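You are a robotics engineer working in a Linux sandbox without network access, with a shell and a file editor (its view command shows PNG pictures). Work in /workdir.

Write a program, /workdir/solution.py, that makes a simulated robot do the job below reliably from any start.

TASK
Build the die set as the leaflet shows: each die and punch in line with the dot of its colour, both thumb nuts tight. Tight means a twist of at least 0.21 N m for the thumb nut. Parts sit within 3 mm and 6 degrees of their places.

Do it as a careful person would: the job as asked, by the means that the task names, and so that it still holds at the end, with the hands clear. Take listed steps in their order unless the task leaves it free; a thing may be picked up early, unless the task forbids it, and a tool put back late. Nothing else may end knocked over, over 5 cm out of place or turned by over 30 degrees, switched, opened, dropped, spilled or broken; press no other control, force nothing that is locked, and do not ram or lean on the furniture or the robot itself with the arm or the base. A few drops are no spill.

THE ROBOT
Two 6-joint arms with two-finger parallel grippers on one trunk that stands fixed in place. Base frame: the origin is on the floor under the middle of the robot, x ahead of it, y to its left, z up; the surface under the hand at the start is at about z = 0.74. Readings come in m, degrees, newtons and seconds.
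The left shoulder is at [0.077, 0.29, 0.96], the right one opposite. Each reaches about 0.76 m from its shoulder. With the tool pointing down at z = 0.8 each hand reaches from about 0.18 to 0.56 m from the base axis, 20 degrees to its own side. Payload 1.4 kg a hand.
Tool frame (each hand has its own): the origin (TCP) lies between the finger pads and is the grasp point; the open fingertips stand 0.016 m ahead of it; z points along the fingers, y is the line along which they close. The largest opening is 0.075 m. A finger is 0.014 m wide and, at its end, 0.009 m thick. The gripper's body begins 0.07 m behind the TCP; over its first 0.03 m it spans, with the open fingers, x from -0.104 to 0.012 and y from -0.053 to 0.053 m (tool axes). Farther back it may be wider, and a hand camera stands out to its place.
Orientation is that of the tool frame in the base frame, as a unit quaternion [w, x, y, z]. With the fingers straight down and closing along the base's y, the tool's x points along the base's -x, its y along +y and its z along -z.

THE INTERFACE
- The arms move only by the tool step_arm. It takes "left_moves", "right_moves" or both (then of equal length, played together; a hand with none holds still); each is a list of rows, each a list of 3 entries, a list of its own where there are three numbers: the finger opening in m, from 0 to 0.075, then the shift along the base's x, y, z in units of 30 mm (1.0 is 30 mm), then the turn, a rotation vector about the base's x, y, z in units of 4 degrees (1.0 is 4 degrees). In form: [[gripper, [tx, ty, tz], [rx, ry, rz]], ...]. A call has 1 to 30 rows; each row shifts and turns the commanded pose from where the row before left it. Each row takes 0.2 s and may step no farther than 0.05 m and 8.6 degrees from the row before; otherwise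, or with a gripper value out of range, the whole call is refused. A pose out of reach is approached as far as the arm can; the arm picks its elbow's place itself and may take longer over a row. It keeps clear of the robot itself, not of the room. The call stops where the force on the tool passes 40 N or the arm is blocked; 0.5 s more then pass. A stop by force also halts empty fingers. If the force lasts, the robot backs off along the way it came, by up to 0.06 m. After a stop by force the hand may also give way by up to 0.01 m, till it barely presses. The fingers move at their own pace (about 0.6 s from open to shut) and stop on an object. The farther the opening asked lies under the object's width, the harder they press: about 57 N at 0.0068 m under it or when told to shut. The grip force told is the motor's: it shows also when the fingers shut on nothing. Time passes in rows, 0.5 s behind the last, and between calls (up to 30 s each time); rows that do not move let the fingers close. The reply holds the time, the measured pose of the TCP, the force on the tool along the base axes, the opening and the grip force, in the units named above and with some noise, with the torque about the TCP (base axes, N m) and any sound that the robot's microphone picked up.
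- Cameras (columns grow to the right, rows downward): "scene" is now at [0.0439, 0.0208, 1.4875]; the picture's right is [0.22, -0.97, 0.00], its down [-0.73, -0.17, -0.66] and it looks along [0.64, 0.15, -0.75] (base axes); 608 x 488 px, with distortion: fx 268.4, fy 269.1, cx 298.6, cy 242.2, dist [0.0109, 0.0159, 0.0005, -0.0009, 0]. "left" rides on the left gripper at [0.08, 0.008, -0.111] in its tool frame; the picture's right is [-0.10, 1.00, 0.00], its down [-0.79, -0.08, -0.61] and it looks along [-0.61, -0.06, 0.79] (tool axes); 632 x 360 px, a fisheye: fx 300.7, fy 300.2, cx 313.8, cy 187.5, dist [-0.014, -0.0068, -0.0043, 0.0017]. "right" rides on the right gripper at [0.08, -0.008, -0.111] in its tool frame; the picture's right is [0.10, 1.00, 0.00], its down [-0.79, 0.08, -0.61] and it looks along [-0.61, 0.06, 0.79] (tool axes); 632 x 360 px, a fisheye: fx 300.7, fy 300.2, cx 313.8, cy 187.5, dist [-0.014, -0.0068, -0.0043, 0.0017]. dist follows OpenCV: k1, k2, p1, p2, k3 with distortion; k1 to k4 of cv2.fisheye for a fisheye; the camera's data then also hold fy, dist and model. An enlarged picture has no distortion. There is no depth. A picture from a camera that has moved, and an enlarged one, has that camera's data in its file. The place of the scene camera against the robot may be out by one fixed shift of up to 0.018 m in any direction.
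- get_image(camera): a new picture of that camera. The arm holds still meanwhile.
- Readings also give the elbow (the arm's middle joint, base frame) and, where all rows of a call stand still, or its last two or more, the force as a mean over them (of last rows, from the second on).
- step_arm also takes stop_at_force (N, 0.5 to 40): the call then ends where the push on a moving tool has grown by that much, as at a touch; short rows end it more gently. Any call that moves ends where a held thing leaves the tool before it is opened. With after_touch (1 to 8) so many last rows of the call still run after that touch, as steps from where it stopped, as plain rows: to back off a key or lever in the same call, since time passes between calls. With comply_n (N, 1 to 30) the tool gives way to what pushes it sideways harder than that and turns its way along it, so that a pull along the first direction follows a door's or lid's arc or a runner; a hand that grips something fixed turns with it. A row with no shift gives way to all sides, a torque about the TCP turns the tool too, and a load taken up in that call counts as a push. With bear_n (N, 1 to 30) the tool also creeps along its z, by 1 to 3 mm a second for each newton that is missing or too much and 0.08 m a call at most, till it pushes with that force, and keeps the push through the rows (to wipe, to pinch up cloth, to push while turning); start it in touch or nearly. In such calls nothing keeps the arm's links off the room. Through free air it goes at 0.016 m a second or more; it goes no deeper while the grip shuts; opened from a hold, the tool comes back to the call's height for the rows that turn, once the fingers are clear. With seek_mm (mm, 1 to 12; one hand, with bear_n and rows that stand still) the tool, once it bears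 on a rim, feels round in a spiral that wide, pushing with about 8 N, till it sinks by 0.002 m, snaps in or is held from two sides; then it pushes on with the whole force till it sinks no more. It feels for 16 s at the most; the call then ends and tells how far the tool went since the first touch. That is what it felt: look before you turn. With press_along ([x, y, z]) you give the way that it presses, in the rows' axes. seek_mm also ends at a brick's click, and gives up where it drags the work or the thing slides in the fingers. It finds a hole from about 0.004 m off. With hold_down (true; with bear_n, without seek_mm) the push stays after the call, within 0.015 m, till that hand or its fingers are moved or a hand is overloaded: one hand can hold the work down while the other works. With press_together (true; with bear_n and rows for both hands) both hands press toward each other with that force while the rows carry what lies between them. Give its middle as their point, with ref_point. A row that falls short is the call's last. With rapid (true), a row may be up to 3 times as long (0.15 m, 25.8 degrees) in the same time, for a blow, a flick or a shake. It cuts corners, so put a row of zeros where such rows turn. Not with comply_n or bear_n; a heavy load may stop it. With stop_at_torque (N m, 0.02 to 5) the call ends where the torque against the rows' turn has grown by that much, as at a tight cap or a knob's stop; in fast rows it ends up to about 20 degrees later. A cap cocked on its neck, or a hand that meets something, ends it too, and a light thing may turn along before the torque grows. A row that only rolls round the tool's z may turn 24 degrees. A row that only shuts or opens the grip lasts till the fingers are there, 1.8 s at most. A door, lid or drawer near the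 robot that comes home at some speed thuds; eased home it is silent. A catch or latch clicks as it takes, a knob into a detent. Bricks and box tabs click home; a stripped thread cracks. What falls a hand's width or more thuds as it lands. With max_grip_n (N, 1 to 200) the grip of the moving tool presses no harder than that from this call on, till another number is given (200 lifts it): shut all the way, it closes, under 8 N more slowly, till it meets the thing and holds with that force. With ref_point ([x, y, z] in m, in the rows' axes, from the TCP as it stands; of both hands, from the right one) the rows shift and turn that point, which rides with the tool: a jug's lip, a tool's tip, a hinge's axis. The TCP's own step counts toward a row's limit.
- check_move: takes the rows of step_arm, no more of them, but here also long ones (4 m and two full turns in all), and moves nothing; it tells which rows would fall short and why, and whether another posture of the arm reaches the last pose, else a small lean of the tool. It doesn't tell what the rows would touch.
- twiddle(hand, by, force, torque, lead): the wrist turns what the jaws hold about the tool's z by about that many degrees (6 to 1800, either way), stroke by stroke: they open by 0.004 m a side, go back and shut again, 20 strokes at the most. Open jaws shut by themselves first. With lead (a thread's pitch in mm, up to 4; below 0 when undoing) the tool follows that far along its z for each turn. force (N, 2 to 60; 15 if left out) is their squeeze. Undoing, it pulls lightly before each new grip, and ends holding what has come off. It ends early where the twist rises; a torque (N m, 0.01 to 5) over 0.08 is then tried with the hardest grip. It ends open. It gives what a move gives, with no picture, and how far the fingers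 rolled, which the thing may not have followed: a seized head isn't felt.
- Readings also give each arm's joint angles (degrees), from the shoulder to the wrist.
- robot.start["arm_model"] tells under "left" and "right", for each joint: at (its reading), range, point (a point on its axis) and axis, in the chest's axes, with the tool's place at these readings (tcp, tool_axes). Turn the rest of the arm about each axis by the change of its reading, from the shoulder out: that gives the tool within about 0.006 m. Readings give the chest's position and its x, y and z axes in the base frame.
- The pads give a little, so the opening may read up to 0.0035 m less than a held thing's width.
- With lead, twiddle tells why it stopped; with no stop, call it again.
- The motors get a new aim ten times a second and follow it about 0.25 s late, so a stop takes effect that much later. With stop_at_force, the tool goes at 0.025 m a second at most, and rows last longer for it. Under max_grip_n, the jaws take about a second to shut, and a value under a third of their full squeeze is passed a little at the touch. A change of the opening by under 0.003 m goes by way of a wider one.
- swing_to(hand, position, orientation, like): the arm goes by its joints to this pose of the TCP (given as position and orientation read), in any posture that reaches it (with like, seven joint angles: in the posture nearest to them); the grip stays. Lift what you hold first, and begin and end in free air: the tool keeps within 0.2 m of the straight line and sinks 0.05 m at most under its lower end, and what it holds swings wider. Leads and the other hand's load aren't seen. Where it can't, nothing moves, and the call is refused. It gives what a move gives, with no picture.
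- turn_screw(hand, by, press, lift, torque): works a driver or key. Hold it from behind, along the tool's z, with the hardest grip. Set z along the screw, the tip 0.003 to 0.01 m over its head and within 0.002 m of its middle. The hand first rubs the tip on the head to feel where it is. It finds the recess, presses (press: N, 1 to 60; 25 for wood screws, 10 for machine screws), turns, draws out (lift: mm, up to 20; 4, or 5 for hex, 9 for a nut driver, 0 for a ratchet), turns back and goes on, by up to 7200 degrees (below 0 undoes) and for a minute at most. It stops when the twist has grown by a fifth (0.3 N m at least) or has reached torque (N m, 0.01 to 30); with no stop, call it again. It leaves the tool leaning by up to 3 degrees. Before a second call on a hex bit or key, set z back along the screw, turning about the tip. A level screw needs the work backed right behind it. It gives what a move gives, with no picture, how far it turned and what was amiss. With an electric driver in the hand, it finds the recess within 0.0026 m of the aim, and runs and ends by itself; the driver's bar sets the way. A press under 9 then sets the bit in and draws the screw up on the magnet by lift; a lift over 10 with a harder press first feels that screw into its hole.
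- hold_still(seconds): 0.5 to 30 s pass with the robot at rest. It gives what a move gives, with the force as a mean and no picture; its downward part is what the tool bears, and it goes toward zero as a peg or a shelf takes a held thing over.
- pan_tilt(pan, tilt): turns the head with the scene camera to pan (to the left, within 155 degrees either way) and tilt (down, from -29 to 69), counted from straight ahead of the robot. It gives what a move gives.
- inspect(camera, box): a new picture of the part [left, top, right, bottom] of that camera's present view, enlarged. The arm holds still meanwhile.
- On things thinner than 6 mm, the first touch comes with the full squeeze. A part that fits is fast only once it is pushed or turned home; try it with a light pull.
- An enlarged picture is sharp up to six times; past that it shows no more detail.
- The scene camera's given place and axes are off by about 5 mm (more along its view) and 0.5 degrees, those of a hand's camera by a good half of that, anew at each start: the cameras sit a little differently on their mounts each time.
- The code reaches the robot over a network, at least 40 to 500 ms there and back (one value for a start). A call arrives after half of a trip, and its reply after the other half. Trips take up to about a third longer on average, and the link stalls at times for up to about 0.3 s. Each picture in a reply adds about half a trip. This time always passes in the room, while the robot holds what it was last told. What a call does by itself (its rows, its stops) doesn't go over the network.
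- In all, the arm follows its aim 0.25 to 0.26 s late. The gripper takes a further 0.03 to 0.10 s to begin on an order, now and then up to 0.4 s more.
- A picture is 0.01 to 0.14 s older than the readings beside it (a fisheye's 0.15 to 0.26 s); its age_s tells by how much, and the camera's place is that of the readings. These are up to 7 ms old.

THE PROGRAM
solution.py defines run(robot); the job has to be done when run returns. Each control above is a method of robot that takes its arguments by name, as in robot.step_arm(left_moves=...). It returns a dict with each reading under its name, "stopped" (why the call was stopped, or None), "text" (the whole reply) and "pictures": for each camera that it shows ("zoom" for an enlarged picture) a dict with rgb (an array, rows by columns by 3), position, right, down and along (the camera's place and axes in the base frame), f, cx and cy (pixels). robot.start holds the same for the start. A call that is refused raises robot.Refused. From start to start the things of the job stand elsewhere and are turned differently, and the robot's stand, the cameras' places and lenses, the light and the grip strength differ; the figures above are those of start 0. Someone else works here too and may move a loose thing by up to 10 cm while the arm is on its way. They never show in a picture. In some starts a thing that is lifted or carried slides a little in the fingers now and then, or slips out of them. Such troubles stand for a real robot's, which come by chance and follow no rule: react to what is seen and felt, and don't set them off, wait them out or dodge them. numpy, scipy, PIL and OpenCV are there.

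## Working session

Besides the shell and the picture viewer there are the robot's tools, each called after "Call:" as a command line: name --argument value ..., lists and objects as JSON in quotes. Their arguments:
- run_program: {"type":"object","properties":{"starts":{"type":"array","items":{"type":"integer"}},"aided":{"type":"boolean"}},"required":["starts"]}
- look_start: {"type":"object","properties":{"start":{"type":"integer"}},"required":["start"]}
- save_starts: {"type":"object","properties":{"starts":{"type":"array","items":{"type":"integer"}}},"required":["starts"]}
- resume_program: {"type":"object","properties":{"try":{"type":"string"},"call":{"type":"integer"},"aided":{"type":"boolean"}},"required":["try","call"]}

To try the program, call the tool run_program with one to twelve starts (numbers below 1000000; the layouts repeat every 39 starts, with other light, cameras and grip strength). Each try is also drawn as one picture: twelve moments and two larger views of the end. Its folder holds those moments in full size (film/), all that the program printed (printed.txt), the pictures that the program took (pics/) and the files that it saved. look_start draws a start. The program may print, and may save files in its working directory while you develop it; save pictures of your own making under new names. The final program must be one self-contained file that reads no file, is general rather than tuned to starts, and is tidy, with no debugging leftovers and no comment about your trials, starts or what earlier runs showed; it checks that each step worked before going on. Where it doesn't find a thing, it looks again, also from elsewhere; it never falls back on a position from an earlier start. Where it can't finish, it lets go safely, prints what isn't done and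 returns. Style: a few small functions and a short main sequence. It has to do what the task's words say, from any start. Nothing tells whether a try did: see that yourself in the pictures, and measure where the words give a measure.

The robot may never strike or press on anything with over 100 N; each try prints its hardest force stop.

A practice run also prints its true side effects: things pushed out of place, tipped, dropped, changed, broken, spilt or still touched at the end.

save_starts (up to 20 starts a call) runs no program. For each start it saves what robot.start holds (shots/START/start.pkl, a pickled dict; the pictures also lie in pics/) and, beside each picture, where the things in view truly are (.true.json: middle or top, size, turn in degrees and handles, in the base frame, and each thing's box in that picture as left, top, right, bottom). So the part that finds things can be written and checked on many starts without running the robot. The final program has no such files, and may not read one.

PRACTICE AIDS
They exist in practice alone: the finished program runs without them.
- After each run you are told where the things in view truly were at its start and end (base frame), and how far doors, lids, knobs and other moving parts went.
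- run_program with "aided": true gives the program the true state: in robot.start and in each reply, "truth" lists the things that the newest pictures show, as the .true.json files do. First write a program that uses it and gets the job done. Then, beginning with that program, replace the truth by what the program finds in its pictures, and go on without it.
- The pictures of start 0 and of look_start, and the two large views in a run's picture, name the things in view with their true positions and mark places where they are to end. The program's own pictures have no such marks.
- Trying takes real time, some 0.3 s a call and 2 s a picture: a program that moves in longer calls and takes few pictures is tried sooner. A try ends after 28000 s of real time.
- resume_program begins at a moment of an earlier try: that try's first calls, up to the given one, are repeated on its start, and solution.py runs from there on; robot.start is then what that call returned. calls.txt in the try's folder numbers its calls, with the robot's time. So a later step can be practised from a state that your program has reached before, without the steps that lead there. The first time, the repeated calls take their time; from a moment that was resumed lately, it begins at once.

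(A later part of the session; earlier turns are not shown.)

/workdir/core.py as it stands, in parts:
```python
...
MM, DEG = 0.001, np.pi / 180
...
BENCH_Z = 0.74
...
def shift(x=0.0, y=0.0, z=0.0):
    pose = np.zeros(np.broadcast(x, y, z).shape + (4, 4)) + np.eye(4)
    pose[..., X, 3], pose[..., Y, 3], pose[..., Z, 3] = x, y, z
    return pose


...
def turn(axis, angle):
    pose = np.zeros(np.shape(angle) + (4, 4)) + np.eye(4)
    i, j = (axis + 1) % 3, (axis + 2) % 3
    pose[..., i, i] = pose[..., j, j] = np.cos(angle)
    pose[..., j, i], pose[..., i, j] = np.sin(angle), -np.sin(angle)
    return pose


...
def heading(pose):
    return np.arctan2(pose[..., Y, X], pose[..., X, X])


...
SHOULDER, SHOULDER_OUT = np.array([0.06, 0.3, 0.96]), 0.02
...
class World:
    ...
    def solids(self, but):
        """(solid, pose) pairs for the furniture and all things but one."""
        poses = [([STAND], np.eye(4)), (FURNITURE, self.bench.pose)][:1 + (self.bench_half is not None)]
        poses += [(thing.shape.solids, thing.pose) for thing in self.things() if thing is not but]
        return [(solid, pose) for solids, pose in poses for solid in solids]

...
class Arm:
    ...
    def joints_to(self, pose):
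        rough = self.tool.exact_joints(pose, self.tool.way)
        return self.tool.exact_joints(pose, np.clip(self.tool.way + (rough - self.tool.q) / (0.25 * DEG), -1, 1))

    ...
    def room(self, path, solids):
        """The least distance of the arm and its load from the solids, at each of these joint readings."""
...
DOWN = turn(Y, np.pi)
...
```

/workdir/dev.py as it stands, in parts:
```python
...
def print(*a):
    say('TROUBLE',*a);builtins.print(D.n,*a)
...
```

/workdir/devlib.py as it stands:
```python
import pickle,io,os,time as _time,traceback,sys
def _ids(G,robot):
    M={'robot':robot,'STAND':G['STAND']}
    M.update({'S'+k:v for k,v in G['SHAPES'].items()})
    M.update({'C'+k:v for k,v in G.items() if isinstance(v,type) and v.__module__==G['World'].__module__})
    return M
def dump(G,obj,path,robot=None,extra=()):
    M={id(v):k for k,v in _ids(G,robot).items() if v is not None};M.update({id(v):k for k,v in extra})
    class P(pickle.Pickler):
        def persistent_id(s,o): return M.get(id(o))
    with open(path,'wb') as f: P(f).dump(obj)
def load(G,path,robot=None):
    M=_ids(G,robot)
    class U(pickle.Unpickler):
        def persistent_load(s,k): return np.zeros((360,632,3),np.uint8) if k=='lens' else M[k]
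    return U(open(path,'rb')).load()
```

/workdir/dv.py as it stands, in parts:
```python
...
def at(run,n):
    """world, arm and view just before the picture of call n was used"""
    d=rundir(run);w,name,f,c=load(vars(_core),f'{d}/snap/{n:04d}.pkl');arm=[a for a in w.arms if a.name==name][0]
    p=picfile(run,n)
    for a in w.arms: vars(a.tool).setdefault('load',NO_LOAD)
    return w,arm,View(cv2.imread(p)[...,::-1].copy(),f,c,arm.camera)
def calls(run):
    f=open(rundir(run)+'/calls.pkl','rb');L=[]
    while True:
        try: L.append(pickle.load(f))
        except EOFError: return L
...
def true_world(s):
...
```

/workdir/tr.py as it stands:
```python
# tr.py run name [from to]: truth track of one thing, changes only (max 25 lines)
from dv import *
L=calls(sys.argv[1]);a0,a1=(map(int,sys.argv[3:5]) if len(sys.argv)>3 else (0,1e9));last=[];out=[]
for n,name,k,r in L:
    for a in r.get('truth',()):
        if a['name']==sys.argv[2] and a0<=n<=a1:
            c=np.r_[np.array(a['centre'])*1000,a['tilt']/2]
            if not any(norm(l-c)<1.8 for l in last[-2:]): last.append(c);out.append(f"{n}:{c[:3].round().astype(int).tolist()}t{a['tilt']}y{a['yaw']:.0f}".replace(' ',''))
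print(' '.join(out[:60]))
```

```bash
cd /workdir && cat src/10_geo* src/20_sh* src/30_bel*
```

```text
"""Builds the die set: dies, spacers, stripper plate, springs, punch plate, punches, top plate, nuts.

One Kalman filter holds the poses of all things together with the errors of both arms and all
cameras. Pictures correct it by fitting the edges of simple shapes. Every part is picked and
fitted under the eye of the hand camera, and checked before the next one is begun.
"""
from collections import namedtuple
from functools import cache, cached_property
from itertools import permutations, product

import cv2
import numpy as np
from numpy.linalg import inv, norm
from scipy.ndimage import minimum_filter1d
from scipy.spatial import ConvexHull
from scipy.spatial.transform import Rotation

MM, DEG = 0.001, np.pi / 180
X, Y, Z = 0, 1, 2
BENCH_Z = 0.74


class Trouble(Exception):
    """A step did not work."""


# ---------------------------------------------------------------- poses (4 x 4, or stacks of them)

def shift(x=0.0, y=0.0, z=0.0):
    pose = np.zeros(np.broadcast(x, y, z).shape + (4, 4)) + np.eye(4)
    pose[..., X, 3], pose[..., Y, 3], pose[..., Z, 3] = x, y, z
    return pose


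def up(height, pose):
    return shift(z=height) @ pose


def turn(axis, angle):
    pose = np.zeros(np.shape(angle) + (4, 4)) + np.eye(4)
    i, j = (axis + 1) % 3, (axis + 2) % 3
    pose[..., i, i] = pose[..., j, j] = np.cos(angle)
    pose[..., j, i], pose[..., i, j] = np.sin(angle), -np.sin(angle)
    return pose


def make_pose(position, rotation):
    pose = shift(*position)
    pose[:3, :3] = rotation.as_matrix()
    return pose


def nudge(pose, twist):
    """The pose shifted by twist[:3] and turned about its own origin by twist[3:]."""
    moved = shift(*(pose[:3, 3] + twist[:3]))
    moved[:3, :3] = cv2.Rodrigues(np.asarray(twist[3:], float))[0] @ pose[:3, :3]
    return moved


def gap(goal, pose):
    """The twist that nudges the pose to the goal."""
    spin = Rotation.from_matrix(goal[:3, :3] @ pose[:3, :3].T).as_rotvec()
    return np.r_[goal[:3, 3] - pose[:3, 3], spin]


def carry(pose, points):
    return points @ np.swapaxes(pose[..., :3, :3], -1, -2) + pose[..., None, :3, 3]


def lever(arm):
    """Maps a body's twist about one point to its twist about the point that far from it."""
    matrix = np.eye(6)
    matrix[:3, 3:] = [[0, arm[2], -arm[1]], [-arm[2], 0, arm[0]], [arm[1], -arm[0], 0]]
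    return matrix


def axes(pose):
    """Maps a twist in the pose's own axes to its parent's axes."""
    matrix = np.zeros((6, 6))
    matrix[:3, :3] = matrix[3:, 3:] = pose[:3, :3]
    return matrix


def heading(pose):
    return np.arctan2(pose[..., Y, X], pose[..., X, X])


def lean(pose):
    """The angle between the pose's z and its parent's."""
    return np.arccos(np.clip(pose[..., Z, Z], -1, 1))


def sigmas(shift_mm, turn_deg):
    return np.r_[np.broadcast_to(shift_mm, 3) * MM, np.broadcast_to(turn_deg, 3) * DEG]


# ---------------------------------------------------------------- kinematics

SIDES = {"left": 1, "right": -1}
JOINT_RANGE = np.array([[-148, 173], [-88, 118], [2, 175], [-88, 88], [2, 178], [-118, 118]]) * DEG
SHOULDER, SHOULDER_OUT = np.array([0.06, 0.3, 0.96]), 0.02
UPPER_ARM, FOREARM, FOREARM_BEND, WRIST = 0.264, 0.2522, 13.761 * DEG, 0.074
FLANGE_TO_TCP = shift(0.044, 0, 0.1663)


def links(side, q):
    """The frames of the six joints and of the tool."""
    q = np.moveaxis(q, -1, 0)
    frames = [shift(*SHOULDER * [1, side, 1]) @ turn(Z, -side * q[0])]
    for step in (shift(x=SHOULDER_OUT) @ turn(Y, q[1]),
                 shift(z=UPPER_ARM) @ turn(Y, q[2] - FOREARM_BEND),
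                 shift(z=FOREARM) @ turn(Y, q[3] + FOREARM_BEND),
                 shift(z=WRIST) @ turn(X, side * (np.pi / 2 - q[4])),
                 turn(Z, -side * q[5]),
                 FLANGE_TO_TCP):
        frames.append(frames[-1] @ step)
    return frames


def joint_twists(side, frames):
    """The tool's twist for each joint's turning, as columns."""
    spins = np.array([frame[:3, axis] * sign for frame, axis, sign
                      in zip(frames, (Z, Y, Y, Y, X, Z), (-side, 1, 1, 1, -side, -side))])
    arms = frames[-1][:3, 3] - np.array([frame[:3, 3] for frame in frames[:6]])
    return np.c_[np.cross(spins, arms), spins].T


def joints_for(side, tool):
    """Joint angles for a tool pose, and the length of reach that is left (below 0: too far)."""
    wrist = (tool @ inv(FLANGE_TO_TCP))[..., :3, 3] - SHOULDER * [1, side, 1]
    azimuth = np.arctan2(wrist[..., Y], wrist[..., X])
    hand = turn(Z, -azimuth) @ tool
    pitch = np.arctan2(hand[..., X, Z], hand[..., Z, Z]) % (2 * np.pi)
    out = np.hypot(wrist[..., X], wrist[..., Y]) - SHOULDER_OUT - WRIST * np.sin(pitch)
    up = wrist[..., Z] - WRIST * np.cos(pitch)
    span = np.hypot(out, up)
    elbow = np.arccos(np.clip((span ** 2 - UPPER_ARM ** 2 - FOREARM ** 2) / (2 * UPPER_ARM * FOREARM), -1, 1))
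    lift = np.arctan2(out, up) - np.arctan2(FOREARM * np.sin(elbow), UPPER_ARM + FOREARM * np.cos(elbow))
    q = [-side * azimuth, lift, elbow + FOREARM_BEND, pitch - lift - elbow - FOREARM_BEND,
         np.pi / 2 + side * np.arcsin(np.clip(hand[..., Y, Z], -1, 1)),
         -side * np.arctan2(hand[..., Y, X], hand[..., Y, Y])]
    return np.stack(q, -1), UPPER_ARM + FOREARM - span


def gravity_torques(side, frames):
    """Roughly what the arm's own weight does at each joint, in N m."""
    places = [frame[:3, 3] for frame in frames]
    middles = [(places[1] + places[2]) / 2, (places[2] + places[3]) / 2, (places[3] + places[4]) / 2,
               places[4], places[5] + 0.076 * frames[5][:3, Z]]
    weights = np.outer([1.4, 1.0, 0.45, 0.4, 0.9], [0, 0, -9.81])
    spins = joint_twists(side, frames)[3:].T
    return np.array([np.cross(np.array(middles) - places[j], weights)[max(j - 1, 0):].sum(0) @ spins[j]
                     for j in range(6)])


def load_torques(side, frames, weight, place):
    """What a weight at that place in the tool's frame does at each joint."""
    force = np.array([0, 0, -weight])
    return joint_twists(side, frames).T @ np.r_[force, np.cross(frames[-1][:3, :3] @ place, force)]


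# ---------------------------------------------------------------- shapes (given in mm)

class Solid:
    """A convex body: its corners, its bounding planes and points on its skin."""

    def __init__(self, corners_mm):
        self.corners = np.array(corners_mm, float) * MM
        self.hull = ConvexHull(self.corners)
        planes = np.unique(self.hull.equations.round(6), axis=0)
        self.planes = np.resize(planes, (max(16, len(planes)), 4))

    def skin(self, spacing):
        points = []
        for a, b, c in self.corners[self.hull.simplices]:
            steps = int(max(norm(a - b), norm(b - c), norm(c - a)) / spacing) + 1
            u, v = np.array([(i, j) for i in range(steps + 1) for j in range(steps + 1 - i)]).T / steps
            points.append(a + np.outer(u, b - a) + np.outer(v, c - a))
        points = np.vstack([self.corners] + points)
        return points[np.unique((points / spacing).round(), axis=0, return_index=True)[1]]


def box(xs, ys, zs):
    return Solid(list(product(xs, ys, zs)))


def ring(radius, z, x=0, y=0, count=28):
    """Points round a level circle and their tangents."""
    angles = (np.arange(count) + 0.5) * 2 * np.pi / count
    cos, sin = np.cos(angles), np.sin(angles)
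    return np.c_[x + radius * cos, y + radius * sin, z + 0 * cos] * MM, np.c_[-sin, cos, 0 * cos]


def line(start, end):
    """Points along a straight edge and their tangents."""
    start, end = np.array(start, float), np.array(end, float)
    count = int(np.clip(norm(end - start) / 3, 6, 30))
    along = (np.arange(count)[:, None] + 0.5) / count
    return (start + along * (end - start)) * MM, np.tile((end - start) / norm(end - start), (count, 1))


def rim(half_x, half_y, z, corner=7):
    """The four sides of a level rectangle with rounded corners."""
    x, y = half_x - corner, half_y - corner
    return ([line((-x, s * half_y, z), (x, s * half_y, z)) for s in (-1, 1)]
            + [line((s * half_x, -y, z), (s * half_x, y, z)) for s in (-1, 1)])


Drum = namedtuple("Drum", "radius foot top x", defaults=[0])


class Shape:
    """The solids and edges of a thing, about the middle of its foot. The first solid bears its paint.

    A profile lists (radius, z) of a turned part, from the top outward and down; its inner corners are edges.
    """

    def __init__(self, solids=(), drums=(), edges=(), painted=None, profiles=()):
        self.drums, self.edges, self.profiles = drums, list(edges), [np.array(profile, float) for profile in profiles]
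        self.solids = list(solids) + [
            Solid(np.vstack([ring(d.radius, z, d.x, count=12)[0] for z in (d.foot, d.top)]) / MM) for d in drums]
        self.corners = np.vstack([solid.corners for solid in self.solids])
        self.height = self.corners[:, Z].max()
        if painted is None:
            size = np.ptp(self.solids[0].corners, axis=0)
            painted = self.solids[0].skin(size.min() / 4)
            painted = painted[painted[:, Z] > size[Z] - MM] if size[Y] > 50 * MM else painted
        self.painted = np.random.default_rng(0).permutation(painted)[:120]

    @cached_property
    def skin(self):
        return np.vstack([solid.skin(5 * MM) for solid in self.solids])

    def outline(self, eye):
        """Points, tangents and edge numbers of the edges, with the drums' flanks as seen from the eye."""
        edges = list(self.edges)
        for profile in self.profiles:
            for before, corner, after in zip(profile, profile[1:], profile[2:]):
                points, tangents = ring(*corner)
                sight = np.c_[(np.cross(tangents, [0, 0, 1]) * (eye - points)).sum(1), eye[Z] - points[:, Z]]
                shown = np.any([sight @ [-dz, dr] > 0 for dr, dz in (corner - before, after - corner)], axis=0)
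                edges.append((points[shown], tangents[shown]))
        for d in self.drums:
            x, y = eye[X] / MM - d.x, eye[Y] / MM
            for side in (-1, 1) if np.hypot(x, y) > 1.5 * d.radius else ():
                angle = np.arctan2(y, x) + side * np.arccos(d.radius / np.hypot(x, y))
                flank = d.x + d.radius * np.cos(angle), d.radius * np.sin(angle)
                edges.append(line((*flank, d.foot + 1), (*flank, d.top - 1)))
        numbers = np.concatenate([np.full(len(points), i) for i, (points, _) in enumerate(edges)])
        return np.vstack([e[0] for e in edges]), np.vstack([e[1] for e in edges]), numbers


STATIONS, PILLARS, DOT_ROW = (-37.5, -12.5, 12.5, 37.5), (-63, 63), -31
HOLDER_SEATS = list(product((-60, -20, 20, 60), (-22, 22)))
BASE_TOP, STUD_TOP, HOLDER_TOP, RAIL_TOP = 24, 128, 58, 12


def plate(thickness, punch_holes):
    holes = [ring(7.4, thickness, x) for x in PILLARS] + [ring(r, thickness, x, count=16) for x, r in punch_holes]
    return Shape([box((-80, 80), (-21, 21), (0, thickness))],
                 edges=rim(79.6, 20.6, thickness) + rim(80, 21, 0.3) + holes)


def sleeve(height, radius):
    return Shape(drums=[Drum(radius, 0, height)], edges=[ring(7, height), ring(7, 0)],
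                 profiles=[[(0, height), (10.6, height), (11, height - 0.4), (11, 0.3), (10.7, 0)]])


def leaflet_border(margin):
    """Points that lie the margin outside the leaflet's foot and its lower sides."""
    y = 211 + margin
    return np.vstack([line((-2 - margin, -y, 3), (-2 - margin, y, 3))[0]]
                     + [line((4, side, 13), (58, side, 101))[0] for side in (-y, y)])


SHAPES = {
    "base": Shape([box((-85, 85), (-40, 40), (0, BASE_TOP))],
                  [Drum(r, foot, top, x) for x in PILLARS for r, foot, top in ((6, BASE_TOP, 107), (4, 109, STUD_TOP))],
                  rim(84.5, 39.5, BASE_TOP) + [ring(3, STUD_TOP, x, count=12) for x in PILLARS]
                  + [ring(r, BASE_TOP, x, y, 16) for x in STATIONS for r, y in ((8.4, 0), (6, DOT_ROW))]),
    "holder": Shape([box((-82, 82), (-40, 40), (0, HOLDER_TOP))],
                    edges=rim(81.6, 39.6, HOLDER_TOP) + rim(82, 40, 2)),
    "rack": Shape([box((x - 6, x + 6), (-105, 105), (0, RAIL_TOP)) for x in (-50, 50)],
                  edges=[line((x, -100, z), (x, 100, z)) for x in (-56, -44, 44, 56) for z in (0, RAIL_TOP)]),
    "leaflet": Shape([Solid([(x, y, z) for x, z in ((0, 0), (-2, 3), (154, 259), (200, 0)) for y in (-211, 211)])],
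                     edges=[line((-2, -205, 3), (-2, 205, 3))]
                     + [line((-2, y, 3), (76, y, 131)) for y in (-211, 211)], painted=leaflet_border(9)),
    "die": Shape(drums=[Drum(9.5, 12, 24), Drum(7, 0, 12)], edges=[ring(5, 24, count=20)],
                 profiles=[[(0, 24), (9, 24), (9.5, 23.5), (9.5, 12.2), (7, 12)], [(7, 12), (7, 1), (6.1, 0), (0, 0)]]),
    "punch": Shape(drums=[Drum(7.5, 51, 61), Drum(4, 0, 51)],
                   profiles=[[(0, 61), (6.45, 61), (7.5, 60), (7.5, 51.1), (4, 51)], [(4, 51), (4, 0), (0, 0)]]),
    "spacer": sleeve(16, 11),
    "spring": sleeve(32, 10.7),
    "nut": Shape(drums=[Drum(15, 6, 16), Drum(9.4, 0, 6)], edges=[ring(4.9, 16, count=16)],
                 profiles=[[(0, 16), (14, 16), (15, 15), (15, 6.5), (14, 6)], [(9.4, 6), (9.4, 0.5), (8.9, 0)]]),
    "stripper plate": plate(8, [(x, 4.8) for x in STATIONS]),
    "punch plate": plate(10, [(x, 4.8) for x in STATIONS]),
    "top plate": plate(12, []),
}


@cache
def finger(side, opening):
    """How one finger looks in the tool frame, as two solids, for an opening in mm."""
    def section(z, back, front, thickness):
        return [(x, side * (opening / 2 + y), z) for x in (back, front) for y in (0, thickness)]

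    return [Solid(section(16.5, -7, 6.5, 6) + section(-12, -31, 10, 10)),
            Solid(section(-12, -31, 10, 10) + section(-32, -54, 11, 18) + section(-64, -104, 12, 27))]


FINGER_STEPS = [  # the room that a finger takes up, as blocks: x from and to, thickness, z from and to
    (-7, 7, 9, 4, 16.5), (-32, 7.5, 10, -13, 4.5), (-51, 9.5, 18, -33, -13), (-79, 9.5, 24, -42, -33),
    (-96, 10, 26.5, -64, -42)]
PALM = Solid([(x, side * y, z) for x, y in ((10.5, 24), (4, 36), (-13, 49.5), (-77, 49.5), (-97, 28))
              for side in (-1, 1) for z in (-100, -68 if x > -90 else -74)])
SLIDE = box((-76, -12), (-49.5, 49.5), (-70, -63))
FINGER_OUTLINES = Shape([PALM], edges=[
    line(*[(x, side * (37.5 + y), z) for x, y, z in ends]) for side in (-1, 1) for ends in (
        [(4, 0, 16.6), (-5, 0, 16.6)], [(-8, 0, 14.5), (-26, 0, -6.5)], [(6.8, 2.4, 12.5), (10, 4.6, -13)])])


# ---------------------------------------------------------------- what is believed, and how surely

class Belief:
    """A Kalman filter over the errors of all frames."""
    SIZE = 220

    def __init__(self):
        self.mean, self.cov, self.used = np.zeros(self.SIZE), np.zeros((self.SIZE, self.SIZE)), 0

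    def add(self, spread, mean=0.0):
        slot = slice(self.used, self.used + len(spread))
        self.used += len(spread)
        self.mean[slot], self.cov[slot, slot] = mean, np.diag(np.square(spread))
        return slot

    def fade(self, slot, keep, spread):
        """Keeps a share of some errors, and adds new doubt to them."""
        self.mean[slot] *= keep
        self.cov[slot] *= np.reshape(keep, (-1, 1))
        self.cov[:, slot] *= keep
        self.cov[slot, slot] += np.diag(np.square(spread))

    def learn(self, jacobian, information, pull):
        """Takes in a measurement of jacobian @ error, given in information form."""
        cross = self.cov @ jacobian.T
        gain = cross @ inv(np.eye(len(pull)) + information @ jacobian @ cross)
        self.mean += gain @ pull
        self.cov -= gain @ information @ cross.T
        self.cov = (self.cov + self.cov.T) / 2


class Frame:
    """An uncertain pose that rides on another one, or stands in the robot's base frame."""

    def __init__(self, belief, parent=None, local=np.eye(4), spread=np.zeros(6)):
        self.belief, self.parent, self.local, self.slot = belief, parent, local, belief.add(spread)

    def locate(self):
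        """The pose in the base frame, and how it depends on the errors."""
        above, jacobian = self.parent.locate() if self.parent else (np.eye(4), np.zeros((6, Belief.SIZE)))
        pose = above @ nudge(self.local, self.belief.mean[self.slot])
        jacobian = lever(pose[:3, 3] - above[:3, 3]) @ jacobian
        jacobian[:, self.slot] += axes(above)
        return pose, jacobian

    @property
    def pose(self):
        return self.locate()[0]

    def seen_from(self, other):
        pose, jacobian = self.locate()
        if other is None:
            return pose, jacobian
        origin, drift = other.locate()
        return inv(origin) @ pose, axes(origin).T @ (jacobian - lever(pose[:3, 3] - origin[:3, 3]) @ drift)

    def doubt(self, other):
        """The covariance of the pose as seen from the other frame."""
        jacobian = self.seen_from(other)[1]
        return jacobian @ self.belief.cov @ jacobian.T

    def put(self, parent, local, spread):
        """Forgets what was known and starts from this pose."""
        self.parent, self.local = parent, local
        self.belief.fade(self.slot, np.zeros(6), spread)

    def slack(self, spread, pivot=np.zeros(3)):
        """Twists, as columns, by which the frame may have moved about a point in its parent's frame."""
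        return lever(self.seen_from(self.parent)[0][:3, 3] - pivot) * spread

    def loosen(self, slack):
        self.belief.cov[self.slot, self.slot] += slack @ slack.T

    def hand_to(self, parent):
        """Lets the frame ride on another parent from now on, keeping what is known."""
        self.local, jacobian = self.seen_from(parent)
        self.parent, change = parent, np.eye(Belief.SIZE)
        change[self.slot] = jacobian
        self.belief.mean[self.slot] = 0
        self.belief.cov = change @ self.belief.cov @ change.T

    def pin(self, other, points, axis, value, spread):
        """Takes in that these points of the frame have that coordinate in the other frame."""
        pose, jacobian = self.seen_from(other)
        places = carry(pose, np.array(points, float))
        rows = np.array([lever(place - pose[:3, 3])[axis] for place in places]) @ jacobian
        self.belief.learn(rows, np.eye(len(rows)) / spread ** 2, (value - places[:, axis]) / spread ** 2)


class Thing(Frame):
    def __init__(self, belief, kind, paint=None):
        super().__init__(belief)
        self.kind, self.paint, self.shape = kind, paint, SHAPES[kind]
        self.found, self.fitted, self.tight, self.mishaps = False, False, False, 0

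    def __str__(self):
        return f"{self.paint} {self.kind}"


NO_LOAD = (0.0, np.zeros(3))


class Tool(Frame):
    """A hand's true TCP: the joints as read, plus their offsets, play, sag and a wandering rest."""
    WANDER = 0.13 * DEG

    def __init__(self, belief, side, q):
        super().__init__(belief, spread=sigmas(3, 0.6))
        self.side, self.q, self.way, self.load = side, q, np.zeros(6), NO_LOAD
        self.offset = belief.add(np.full(6, 2.0 * DEG))
        self.play = belief.add(np.full(6, 0.12 * DEG), -0.2 * DEG)
        self.sag = belief.add(np.array([0, 0.1, 0.1, 0.2, 0.2, 0.2]) * DEG, np.array([0, 0, 0, 0.25, 0, 0]) * DEG)
        self.wander = belief.add(np.full(6, self.WANDER))

    def moved(self, q):
        step = q - self.q
        self.q, self.way = q, np.clip(self.way + step / (0.25 * DEG), -1, 1)
        keep = np.exp(-(np.abs(step) + 0.3 * np.abs(step).max()) / 0.35)
        self.belief.fade(self.wander, keep, self.WANDER * np.sqrt(1 - keep ** 2))

    def torques(self, q):
        frames = links(self.side, q)
        return gravity_torques(self.side, frames) + load_torques(self.side, frames, *self.load)

    def locate(self, q=None, way=None):
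        q, way = (self.q, self.way) if q is None else (q, way)
        terms = ((self.offset, 1), (self.wander, 1), (self.play, way), (self.sag, self.torques(q)))
        frames = links(self.side, q + sum(self.belief.mean[slot] * by for slot, by in terms))
        root = shift(*SHOULDER * [1, self.side, 1])
        pose = nudge(root, self.belief.mean[self.slot]) @ inv(root) @ frames[-1]
        jacobian, twists = np.zeros((6, Belief.SIZE)), joint_twists(self.side, frames)
        jacobian[:, self.slot] = lever(pose[:3, 3] - root[:3, 3])
        for slot, by in terms:
            jacobian[:, slot] = twists * by
        return pose, jacobian

    def rough_joints(self, poses):
        """About what the joints read with the tool truly at these poses, and the reach that is left."""
        root, mean = shift(*SHOULDER * [1, self.side, 1]), self.belief.mean
        q, reach = joints_for(self.side, root @ inv(nudge(root, mean[self.slot])) @ poses)
        return q - mean[self.offset], reach

    def exact_joints(self, pose, way):
        """What the joints read with the tool truly at the pose, when they came there that way."""
        aim = self.rough_joints(pose)[0]
        return 2 * aim - self.rough_joints(self.locate(aim, way)[0])[0]
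```

```bash
cd /workdir && cat dv.py | head -80; for s in 1 6; do echo == $s; tail -5 runs/031_start$s/printed.txt | cut -c1-200; tail -5 runs/031_start$s/calls.txt | cut -c1-250; tail -8 runs/031_start$s/dev.log | cut -c1-200; done
```

```text
from core import *
import pickle,time,glob,sys
np.set_printoptions(precision=3,suppress=True,linewidth=200)
def dots(im,uv,col,r=8):
    for u in uv:
        if np.all(np.abs(u)<1e4): cv2.circle(im,tuple(np.round(u*16).astype(int)),r,col,-1,cv2.LINE_AA,4)
def overlay(world,view,things=None,im=None,scale=1):
    if im is None: im=cv2.resize(view.rgb[...,::-1],None,fx=scale,fy=scale,interpolation=cv2.INTER_CUBIC)
    for t in things or world.things():
        F=Fitter(view,t.shape,t.paint,t.seen_from(view.camera)[0],np.zeros((6,6)),world.bodies(view.camera.pose,t))
        if len(F.points): dots(im,(F.linearise(np.zeros(6))[0]+.5)*scale-.5,(0,0,255) if t.paint not in('red','orange') else (255,255,0))
    return im
def offsets(world,view,t,span=3):
    """per edge: mean offset in mm (outward for rings) and held share, at the believed pose"""
    T=t.seen_from(view.camera)[0];F=Fitter(view,t.shape,t.paint,T,np.zeros((6,6)),world.bodies(view.camera.pose,t))
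    if len(F.points)<5: return {}
    P,_,N=t.shape.outline(inv(T)[:3,3]);N=N[F.visible(T,P)]
    px,n,J=F.linearise(np.zeros(6));tg,s=view.edges_near(px,n,span);o=((tg-px)*n).sum(1)
    out=np.cross(F.tangents,[0,0,1.]);flank=norm(out,axis=1)<.5;out[flank]=F.points[flank]*[1,1,0]
    for k in np.unique(N):
        m=N==k
        if np.ptp(F.tangents[m],axis=0).max()<1e-6 and not flank[m][0]: out[m]*=np.sign(out[m][0]@F.points[m][0])
    out/=norm(out,axis=1,keepdims=True)+1e-9;g=(J[:,:3]*(out@T[:3,:3].T)).sum(1)/1000
    return {int(k):(np.median((o/g)[(N==k)&(s>3)]),((N==k)&(s>3)).sum()/(N==k).sum(),np.median(np.abs(o/g-np.median((o/g)[(N==k)&(s>3)]))[(N==k)&(s>3)])) for k in np.unique(N) if ((N==k)&(s>3)).sum()>2}
def survey_log(run):
    L=pickle.load(open(run+'/log.pkl','rb'))
    Zs=[r['pictures']['zoom'] for n,k,r in L if n=='inspect' and k['camera']=='scene']
    p=[r['pictures']['scene'] for n,k,r in L if n=='get_image'][0]
    K=np.array([[p['f'],0,p['cx']],[0,p['fy'],p['cy']],[0,0,1]]);K2=K.copy();K2[1,1]=p['f']
    w=World();w.head.put(None,camera_pose(p),sigmas(10,.5))
    v0=View(cv2.undistort(p['rgb'],K,np.array(p['dist']),None,K2),p['f'],(p['cx'],p['cy']),w.head);w.set_bench(v0)
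    v=mosaic(Zs,w.head);w.find_leaflet(v)
    return w,v,v0,L
exec(open('/workdir/devlib.py').read())
import core as _core
def rundir(r): return glob.glob(f'/workdir/runs/{r}*')[0]
def at(run,n):
    """world, arm and view just before the picture of call n was used"""
    d=rundir(run);w,name,f,c=load(vars(_core),f'{d}/snap/{n:04d}.pkl');arm=[a for a in w.arms if a.name==name][0]
    p=picfile(run,n)
    for a in w.arms: vars(a.tool).setdefault('load',NO_LOAD)
    return w,arm,View(cv2.imread(p)[...,::-1].copy(),f,c,arm.camera)
def calls(run):
    f=open(rundir(run)+'/calls.pkl','rb');L=[]
    while True:
        try: L.append(pickle.load(f))
        except EOFError: return L
def sheet(run,ns,out='tmp/a.png',cols=3,size=500,raw=False,after=True):
    ims=[]
    for n in ns:
        w,arm,v=at(run,n)
        if after and not raw:
            for t in sorted(w.things(),key=lambda t:t is not arm.held): w.observe(v,t)
        im=v.rgb[...,::-1].copy() if raw else overlay(w,v)
        im=cv2.resize(im,(size,size),interpolation=cv2.INTER_AREA)[::-1,::-1].copy();cv2.putText(im,str(n),(5,20),0,.6,(255,255,255),2);ims.append(im)
    while len(ims)%cols: ims.append(0*ims[0])
    cv2.imwrite(out,np.vstack([np.hstack(ims[i:i+cols]) for i in range(0,len(ims),cols)]))
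def picfile(run,n):
    ns=[c[0] for c in calls(run) if c[1]=='inspect'];P=sorted(glob.glob(rundir(run)+'/pics/*_zoom.png'),key=lambda p:int(p.split('/')[-1].split('_')[0]))
    return P[ns.index(n)+len(P)-len(ns)] if len(P)>=len(ns) else P[ns.index(n)]
class _R:
    def __init__(s,st): s.start=st
def true_world(s):
    import os
    f=f'/workdir/tmp/w{s}.pkl'
    if os.path.exists(f): return load(vars(_core),f)
    w,v,v0,L=survey_log(f'/workdir/runs/008_start{s}');T=L[0][2]['truth']
    for t in w.kit: w.search(v,t)
    w.find_rack(v);w.arms=[Arm(_R(L[0][2]),w,h) for h in SIDES]
    for t in w.kit:
        m=[0,0,t.shape.height/2];c=carry(t.pose,np.array([m]))[0]
        M=[np.array(a['centre']) for a in T if a['name']==str(t) or t.kind=='base' and 'base' in a['name']]
        if M:
            e=min(M,key=lambda e:norm(e-c))
            if norm(e-c)<.04:
                for k in(X,Y): t.pin(None,[m],k,e[k],.001)
    for a in w.arms: a.robot=None;a.lens=None
    dump(vars(_core),w,f);return w
def nearest(w,arm,k=3):
    S=w.solids(arm.held);names={id(so):f'{x}#{i}' for x in w.things() for i,so in enumerate(x.shape.solids)};names.update({id(so):n for so,n in zip(FURNITURE+[STAND],['top','wall','sill','stand'])})
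== 1
EXC 15 Trouble('the right arm is held up')
cpu 9
11 21.6 s step_arm
12 21.7 s inspect
13 25.3 s step_arm
14 25.4 s inspect
15 28.6 s step_arm
           ~^^^^^^^^
  File "solution.py", line 1183, in travel
    self.follow(path, np.clip(strides, 10 * MM, (32 if self.held else 42) * MM))
    ~~~~~~~~~~~^^^^^^^^^^^^^^^^^^^^^^^^^^^^^^^^^^^^^^^^^^^^^^^^^^^^^^^^^^^^^^^^^
  File "solution.py", line 1078, in follow
    raise Trouble(f"the {self.name} arm is held up")
<run_path>.Trouble: the right arm is held up

== 6
EXC 15 Trouble('the right arm is held up')
cpu 9
11 21.1 s step_arm
12 21.2 s inspect
13 25.0 s step_arm
14 25.0 s inspect
15 28.4 s step_arm
           ~^^^^^^^^
  File "solution.py", line 1183, in travel
    self.follow(path, np.clip(strides, 10 * MM, (32 if self.held else 42) * MM))
    ~~~~~~~~~~~^^^^^^^^^^^^^^^^^^^^^^^^^^^^^^^^^^^^^^^^^^^^^^^^^^^^^^^^^^^^^^^^^
  File "solution.py", line 1078, in follow
    raise Trouble(f"the {self.name} arm is held up")
<run_path>.Trouble: the right arm is held up
```

```bash
cd /workdir && cat dev.py | head -150; cat x7.py; cat lg.sh sm.sh
```

```text
exec(open('/workdir/devlib.py').read())
np.set_printoptions(precision=1,suppress=True,linewidth=220)
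G=globals();D=type('D',(),dict(n=0,t=0,world=None,log=open('dev.log','w',buffering=1),depth=0,rob=None,last=None,truth={},cpu=0))
os.makedirs('snap',exist_ok=True)
import builtins
def say(*a): builtins.print(f'{D.n:4d} {D.t:6.1f}'+' '*D.depth,*a,file=D.log)
class Rec:
    def __init__(s,robot): s.robot=robot;s.start=robot.start;s.Refused=robot.Refused
    def __getattr__(s,n):
        def f(**k):
            r=getattr(s.robot,n)(**k);D.n+=1;D.t=r.get('t',D.t)
            for a in r.get('truth',()): D.truth.setdefault(a['name'],{})[D.n]=D.truth.get(a['name'],{}).get(D.n,[])+[a]
            if 'left_position' in r: D.last=r
            if r.get('stopped') or 'sound' in r['text'].lower() or 'heard' in r['text'].lower(): say('!!',n,r['stopped'],[l for l in r['text'].split('\n') if not l.startswith(('left','right','chest','head','t:'))])
            with open('calls.pkl','ab') as fh: pickle.dump((D.n,n,k,{a:b for a,b in r.items() if a!='pictures'}),fh)
            return r
        return f
def snap(name,obj): dump(G,obj,f'snap/{name}.pkl',D.rob,[('lens',a.lens['rgb']) for a in D.world.arms])
def wrap(owner,name,before=None,after=None):
    f=G[name] if owner is None else getattr(owner,name)
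    def g(*a,**k):
        c=before(*a,**k) if before else None;D.depth+=1
        try: r=f(*a,**k)
        finally: D.depth-=1
        if after: after(c,r,*a,**k)
        return r
    G.__setitem__(name,g) if owner is None else setattr(owner,name,g)
def tw(t): return np.r_[t[:3]/MM,t[3:]/DEG]
def _view(c,v,arm,*a,**k): snap(f'{D.n:04d}',(D.world,arm.name,v.focal,v.centre))
wrap(Arm,'view',after=_view)
def _fit(c,f,w,view,thing,bodies=None,**k):
    if bodies is None and (f.pose is not None): D.fits.append(f'{f.score:.2f}')
D.fits=[]
wrap(World,'fit',after=_fit)
def _ob0(w,view,thing,*a,**k): D.fits=[];return thing.seen_from(view.camera.parent)[0]
def _ob(c,r,w,view,thing,*a,**k):
    if not D.fits: return
    p=thing.seen_from(view.camera.parent)[0];s=''
    if view.camera.parent: s=f'sd{np.sqrt(np.diag(thing.doubt(view.camera.parent)))[:3]/MM}'
    say('see' if r else 'MISS',thing,'/'.join(D.fits),'d',tw(gap(p,c)),s,f'f{view.focal:.0f}')
wrap(World,'observe',_ob0,_ob)
wrap(World,'search',after=lambda c,r,w,v,t:say('search',t,r,t.pose[:3,3]/MM,f'L{lean(t.pose)/DEG:.0f}',t.parent))
def _sl(c,r,arm,pose,*a,**k): say('slide',f'{norm(c)/MM:.1f}','miss',tw(gap(pose,arm.tool.pose)),'F',D.last[arm.name+'_force'])
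wrap(Arm,'slide',lambda arm,pose,*a,**k:gap(pose,arm.tool.pose)[:3],_sl)
wrap(Arm,'travel',after=lambda c,r,arm,q:say('travel',arm.name,q/DEG,'miss',(q-arm.tool.q)/DEG))
wrap(Arm,'grip',after=lambda c,r,arm,o:say('grip',f'{o/MM:.1f} -> {arm.width/MM:.1f}',D.last[arm.name+'_gripper_force']))
wrap(Arm,'see_fingers',after=lambda c,r,arm:say('fingers',r,tw(arm.world.belief.mean[arm.camera.slot])))
def _pk(arm,t,g): say('PICK',t,arm.name,f'tilt {np.degrees(np.arcsin(-g[2,0])):.0f} roll {np.degrees(np.arcsin(g[2,1])):.0f}',g[:3,3]/MM)
wrap(None,'pick',_pk,lambda c,r,arm,t,g:say('hold',tw(gap(t.seen_from(arm.tool)[0],inv(g)))))
wrap(None,'put',lambda arm,g:(say('PUT',arm.held,g.frame,g.pose[:3,3]/MM),arm.held)[1],lambda t,r,arm,g:say('result',t,(inv(placed(g))@t.pose)[:3,3]/MM,f'L{lean(inv(placed(g))@t.pose)/DEG:.1f}'))
wrap(None,'next_move',lambda *a,**k:_time.process_time(),lambda c,r,*a,**k:say(f'plan cost {r.cost:.1f} {_time.process_time()-c:.1f}s'))
wrap(None,'plan_release',after=lambda c,r,arm,g:say(f'release {r[1]/MM:.1f}'))
wrap(None,'look_at_work',after=lambda c,r,arm,g:say('over',(inv(placed(g)@turn(Z,heading(inv(placed(g))@arm.held.pose)*0))@arm.held.pose)[:3,3]/MM,f'entry {g.entry/MM:.0f} L{lean(inv(placed(g))@arm.held.pose)/DEG:.1f}'))
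def begin(robot):
    """a fresh world, or the one saved at the moment named in /workdir/resume.txt"""
    rob=D.rob=Rec(robot)
    if robot.start.get('t',0)>0:
        run,n=[l.split() for l in open('/workdir/resume.txt') if l.split()[0].split('start')[1]==os.getcwd().split('start')[-1]][0];D.n=int(n)
        D.world,state=load(G,f'/workdir/runs/{run}/snap/cp{int(n):04d}.pkl',rob)
        for a in D.world.arms: vars(a.tool).setdefault('load',NO_LOAD)
        rob.start=dict(robot.start,pictures={'scene':dict(rgb=np.zeros((488,608,3),np.uint8),**state.pop('scene'))},)
        return rob,D.world,state
    D.world=World();D.world.arms=[Arm(rob,D.world,h) for h in SIDES]
    return rob,D.world,None
def checkpoint(**state):
    p=D.rob.start['pictures']['scene'];say('CHECKPOINT',D.n)
    snap(f'cp{D.n:04d}',(D.world,dict(state,scene={k:p[k] for k in('f','cx','cy')})))
def guarded(f):
    def run(robot):
        try: f(robot)
        except Exception as e:
            say(traceback.format_exc());builtins.print('EXC',D.n,repr(e)[:200])
        builtins.print('cpu',round(_time.process_time()))
    return run
def print(*a):
    say('TROUBLE',*a);builtins.print(D.n,*a)
def job(robot,upto=99):
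    rob,w,st=begin(robot)
    if st is None:
        dots=survey(rob,w);say(dots)
        for arm in w.arms[::-1]: get_bearings(arm)
        st=dict(dots=dots)
    D.dots=st['dots']
    for t in w.kit: vars(t).setdefault('tight',False)
    try: assemble(rob,w,D.dots)
    except Trouble as e: print('STOP',e)
    checkpoint(dots=D.dots);stand_clear(w)
    builtins.print('undone',[str(t) for t in w.kit[2:] if not t.fitted],[t.tight for t in w.parts('nut')])
    return rob,w
_install,_tighten=install,tighten
def install(robot,w,t,g):
    if not t.fitted:
        if hasattr(D,'dots'): checkpoint(dots=D.dots)
        _install(robot,w,t,g)
def tighten(robot,w,t):
    if not t.tight:
        if hasattr(D,'dots'): checkpoint(dots=D.dots)
        _tighten(robot,w,t)
def _sw(c,r,arm,poses,stride,free=True,**k):
    if k: say('sweep',len(poses),k,r,'J6',D.last[arm.name+'_joint angles'][-1],'F',D.last[arm.name+'_force'],'T',D.last[arm.name+'_wrist_torque'],D.last[arm.name+'_gripper_force'])
wrap(Arm,'sweep',after=_sw)
wrap(None,'turn_nut',after=lambda c,r,arm,nut,h,p,*a:say('NUT',arm.name,len(h)*5,f'z {nut.seen_from(nut.parent)[0][Z,3]/MM:.1f}',r))
D.lee=[]
wrap(Arm,'squeeze',after=lambda c,r,arm,p,s:D.lee.append((r[1],r[0].min())))
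def _tr(c,r,arm,q):
    if min(D.lee)[0]>.3: say(f'leeway {min(D.lee)[0]:.1f} room {min(D.lee)[1]/MM:.1f}')
wrap(Arm,'travel',lambda arm,q:D.lee.clear(),_tr)
@guarded
def run(robot):
    job(robot)
# lg.sh run from to [grep -v pattern]
awk -v a=$2 -v b=$3 '$1>=a && $1<=b' /workdir/runs/$1*/dev.log | grep -v "${4:-XXXX}" | sed 's/  */ /g; s/\[ /[/g; s/ \]/]/g' | cut -c1-${W:-130}
# sm.sh run [from]: one line per pick
grep 'PICK\|PUT\|result\|TROUB\|release\|NUT' /workdir/runs/$1*/dev.log | awk -v a=${2:-0} '$1>=a' | sed 's/  */ /g; s/\[ /[/g; s/ \]/]/g' | awk '/PICK/{s=$0; sub(/.*PICK/,"",s); sub(/\[.*/,"",s); printf "\n%s%s",$1,s} /PUT/{printf "-> %s ",($0~/None/?"bench":($0~/holder/?"holder":"set"))} /release/{printf "rel %s ",$4} /result/{sub(/.*\[/,"["); printf "%s ",$0} /TROUB/{printf "!%s ",$1} /NUT/{printf "\n%s",$0}'; echo
```

```bash
cd /workdir && cat > tmp/a.py <<'E'
from dv import *
for s in (1,6):
    L=calls(f'031_start{s}')
    n,name,k,r=L[-1]
    print(s,n,name,len(k['right_moves']),r['right_position'],r['right_joint angles'],r['stopped'],r['right_force'],r['left_position'],r['left_joint angles'])
    print(r['text'][:600])
    print([ (c[0],c[3].get('right_joint angles')) for c in L[-5:] if c[1]=='step_arm'])
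    rows=k['right_moves'];p=np.array(L[-3][3]['right_position'])
    print(p,p+np.sum([r[1] for r in rows],axis=0)*.03)
E
python tmp/a.py; W=150 bash lg.sh 031_start1/ 10 15 | head; grep -n "" runs/031_start1/dev.log | sed -n '/travel/p' | cut -c1-150
```

```text
1 523 step_arm 30 [0.0778, -0.4774, 0.9995] [-84.3, -11.1, 0.0, 110.1, 80.6, 90.2, 0.8] None [1.6, -2.6, 2.3] [0.076, 0.4788, 0.9959] [-85.0, -10.3, 0.0, 110.4, 80.1, 90.1, 0.4]
t: 801.8
left_position: [0.076, 0.4788, 0.9959]
left_orientation: [-0.002, -0.678, 0.735, 0.0]
left_force: [1.4, 1.8, 1.3]
left_wrist_torque: [0.02, 0.02, -0.03]
left_width: 0.0746
left_gripper_force: 0.1
left_joint angles: [-85.0, -10.3, 0.0, 110.4, 80.1, 90.1, 0.4]
left_elbow: [0.058, 0.2712, 1.2207]
right_position: [0.0778, -0.4774, 0.9995]
right_orientation: [0.001, 0.676, 0.737, -0.004]
right_force: [1.6, -2.6, 2.3]
right_wrist_torque: [-0.03, -0.04, 0.01]
right_width: 0.0205
right_gripper_force: 0.1
right_joint angles: [-84.3, -11.1, 0.0, 110.1, 80.6, 90.2, 0.8]
right_elbow: [0.0579, -0.
[(519, [54.1, 53.0, 0.0, 48.5, 40.7, 80.7, -9.5]), (520, [54.1, 53.0, 0.0, 48.5, 40.7, 80.7, -9.5]), (521, [54.1, 53.0, 0.0, 48.5, 40.7, 80.7, -9.5]), (522, [54.1, 53.0, 0.0, 48.5, 40.6, 80.7, -9.5]), (523, [-84.3, -11.1, 0.0, 110.1, 80.6, 90.2, 0.8])]
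[0.393 0.194 0.913] [ 0.072 -0.48   0.989]
6 15 step_arm 15 [0.0652, 0.1086, 0.9692] [86.9, 39.0, 0.0, 54.2, 83.2, 89.5, 20.4] None [0.2, -8.0, -3.0] [0.0756, 0.4803, 0.9962] [-84.8, -9.9, 0.0, 110.0, 80.2, 90.3, 0.1]
t: 28.4
left_position: [0.0756, 0.4803, 0.9962]
left_orientation: [-0.004, -0.675, 0.738, 0.0]
left_force: [1.2, 1.1, 0.2]
left_wrist_torque: [0.05, 0.0, 0.05]
left_width: 0.0752
left_gripper_force: 0.0
left_joint angles: [-84.8, -9.9, 0.0, 110.0, 80.2, 90.3, 0.1]
left_elbow: [0.0571, 0.2755, 1.2185]
right_position: [0.0652, 0.1086, 0.9692]
right_orientation: [0.016, -0.548, 0.836, 0.028]
right_force: [0.2, -8.0, -3.0]
right_wrist_torque: [0.02, -0.01, 0.04]
right_width: 0.0747
right_gripper_force: 0.0
right_joint angles: [86.9, 39.0, 0.0, 54.2, 83.2, 89.5, 20.4]
right_elbow: [0.0703, -0.1132,
[(11, [70.6, 38.4, 0.0, 55.1, 76.2, 89.6, 0.3]), (13, [30.6, 18.0, 0.0, 91.2, 60.7, 89.9, -1.1]), (15, [86.9, 39.0, 0.0, 54.2, 83.2, 89.5, 20.4])]
[ 0.363 -0.121  0.943] [0.029 0.097 0.938]
2:   2    3.8  travel left [-85. -10. 110.  80.  90.   0.] miss [-0.2  0.1 -0.1  0.2  0.1 -0.2]
4:   4    7.5  travel right [-85. -10. 110.  80.  90.   0.] miss [-0.1  0.2 -0.2 -0.   0.1  0. ]
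27:  11   21.6  travel right [71.  38.6 54.4 76.8 89.8  0.2] miss [-0.1 -0.3  0.3  0.3  0.2 -0.1]
32:  13   25.3  travel right [34.3 17.8 92.2 58.2 86.1  2. ] miss [ 0.   0.  -0.1 -0.   0.1  0.1]
48:    arm.travel(q)
56:  File "solution.py", line 1183, in travelawk: fatal: cannot open file `/workdir/runs/031_start1/*/dev.log' for reading: No such file or directory
```

```bash
cd /workdir && sed -i "s|def rundir(r): return glob.glob(f'/workdir/runs/{r}\*')\[0\]|def rundir(r): return sorted(glob.glob(f'/workdir/runs/{r}*'),key=len)[0]|" dv.py && cat > rd.sh <<'E'
ls -d /workdir/runs/$1* | awk '{print length, $0}' | sort -n | head -1 | cut -d' ' -f2
E
sed -i 's|/workdir/runs/$1\*/dev.log|$(bash /workdir/rd.sh $1)/dev.log|' lg.sh sm.sh && grep -n rundir tr.py dv.py | head -3; cat > tmp/a.py <<'E'
from dv import *
for s in (1,6):
    w,arm,v=at(f'031_start{s}',14)
    print(s,'bench',w.bench.pose[:3,3],'base',w.base.pose[:3,3],'holder',w.holder.pose[:3,3])
    spot=w.base.pose[:3,3];height,tilt,spin=190,0,50
    shoulder = SHOULDER[:2] * [1, arm.side]
    azimuth, radius = np.arctan2(*(spot[:2] - shoulder)[::-1]), min(norm(spot[:2] - shoulder) - 30 * MM, 0.43)
    pose = (shift(*shoulder, BENCH_Z + height * MM) @ turn(Z, azimuth) @ shift(radius)
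            @ turn(Z, spin * DEG * (radius < 0.43)) @ turn(Y, -tilt * DEG) @ DOWN)
    for back in np.arange(0, 0.2, 0.04):
        q = arm.joints_to(shift(-back) @ pose);print(back,(shift(-back) @ pose)[:3,3],arm.room(q[None], arm.world.solids(None))[0])
for s in range(20):
    w=true_world(s);print(s,(w.bench.pose[:2,3]*1000).round(),(w.base.pose[:2,3]*1000).round(),round(heading(w.base.pose)/DEG),(w.holder.pose[:2,3]*1000).round(),round(heading(w.holder.pose)/DEG))
E
python tmp/a.py
```

```text
dv.py:36:def rundir(r): return sorted(glob.glob(f'/workdir/runs/{r}*'),key=len)[0]
dv.py:39:    d=rundir(run);w,name,f,c=load(vars(_core),f'{d}/snap/{n:04d}.pkl');arm=[a for a in w.arms if a.name==name][0]
dv.py:44:    f=open(rundir(run)+'/calls.pkl','rb');L=[]
1 bench [0.406 0.3   0.74 ] base [0.301 0.401 0.74 ] holder [ 0.369 -0.074  0.74 ]
0.0 [0.2   0.107 0.93 ] 0.020999272346496567
0.04 [0.16  0.107 0.93 ] 0.02103688287734984
0.08 [0.12  0.107 0.93 ] 0.02094234991073607
0.12 [0.08  0.107 0.93 ] 0.020989437580108627
0.16 [0.04  0.107 0.93 ] 0.021023054599761948
6 bench [0.413 0.204 0.74 ] base [0.292 0.327 0.74 ] holder [ 0.388 -0.1    0.74 ]
0.0 [0.209 0.103 0.93 ] 0.021039743900299057
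0.04 [0.169 0.103 0.93 ] 0.021090705871582016
0.08 [0.129 0.103 0.93 ] 0.020881135940551743
0.12 [0.089 0.103 0.93 ] 0.020928402423858627
0.16 [0.049 0.103 0.93 ] 0.02096482086181639
0 [565. 209.] [438. 146.] -70 [ 511. -160.] 78Traceback (most recent call last):
  File "/workdir/tmp/a.py", line 13, in <module>
    w=true_world(s);print(s,(w.bench.pose[:2,3]*1000).round(),(w.base.pose[:2,3]*1000).round(),round(heading(w.base.pose)/DEG),(w.holder.pose[:2,3]*1000).round(),round(heading(w.holder.pose)/DEG))
  File "/workdir/dv.py", line 67, in true_world
    w,v,v0,L=survey_log(f'/workdir/runs/008_start{s}');T=L[0][2]['truth']
             ~~~~~~~~~~^^^^^^^^^^^^^^^^^^^^^^^^^^^^^^^
  File "/workdir/dv.py", line 26, in survey_log
    L=pickle.load(open(run+'/log.pkl','rb'))
                  ~~~~^^^^^^^^^^^^^^^^^^^^^
FileNotFoundError: [Errno 2] No such file or directory: '/workdir/runs/008_start1/log.pkl'
```

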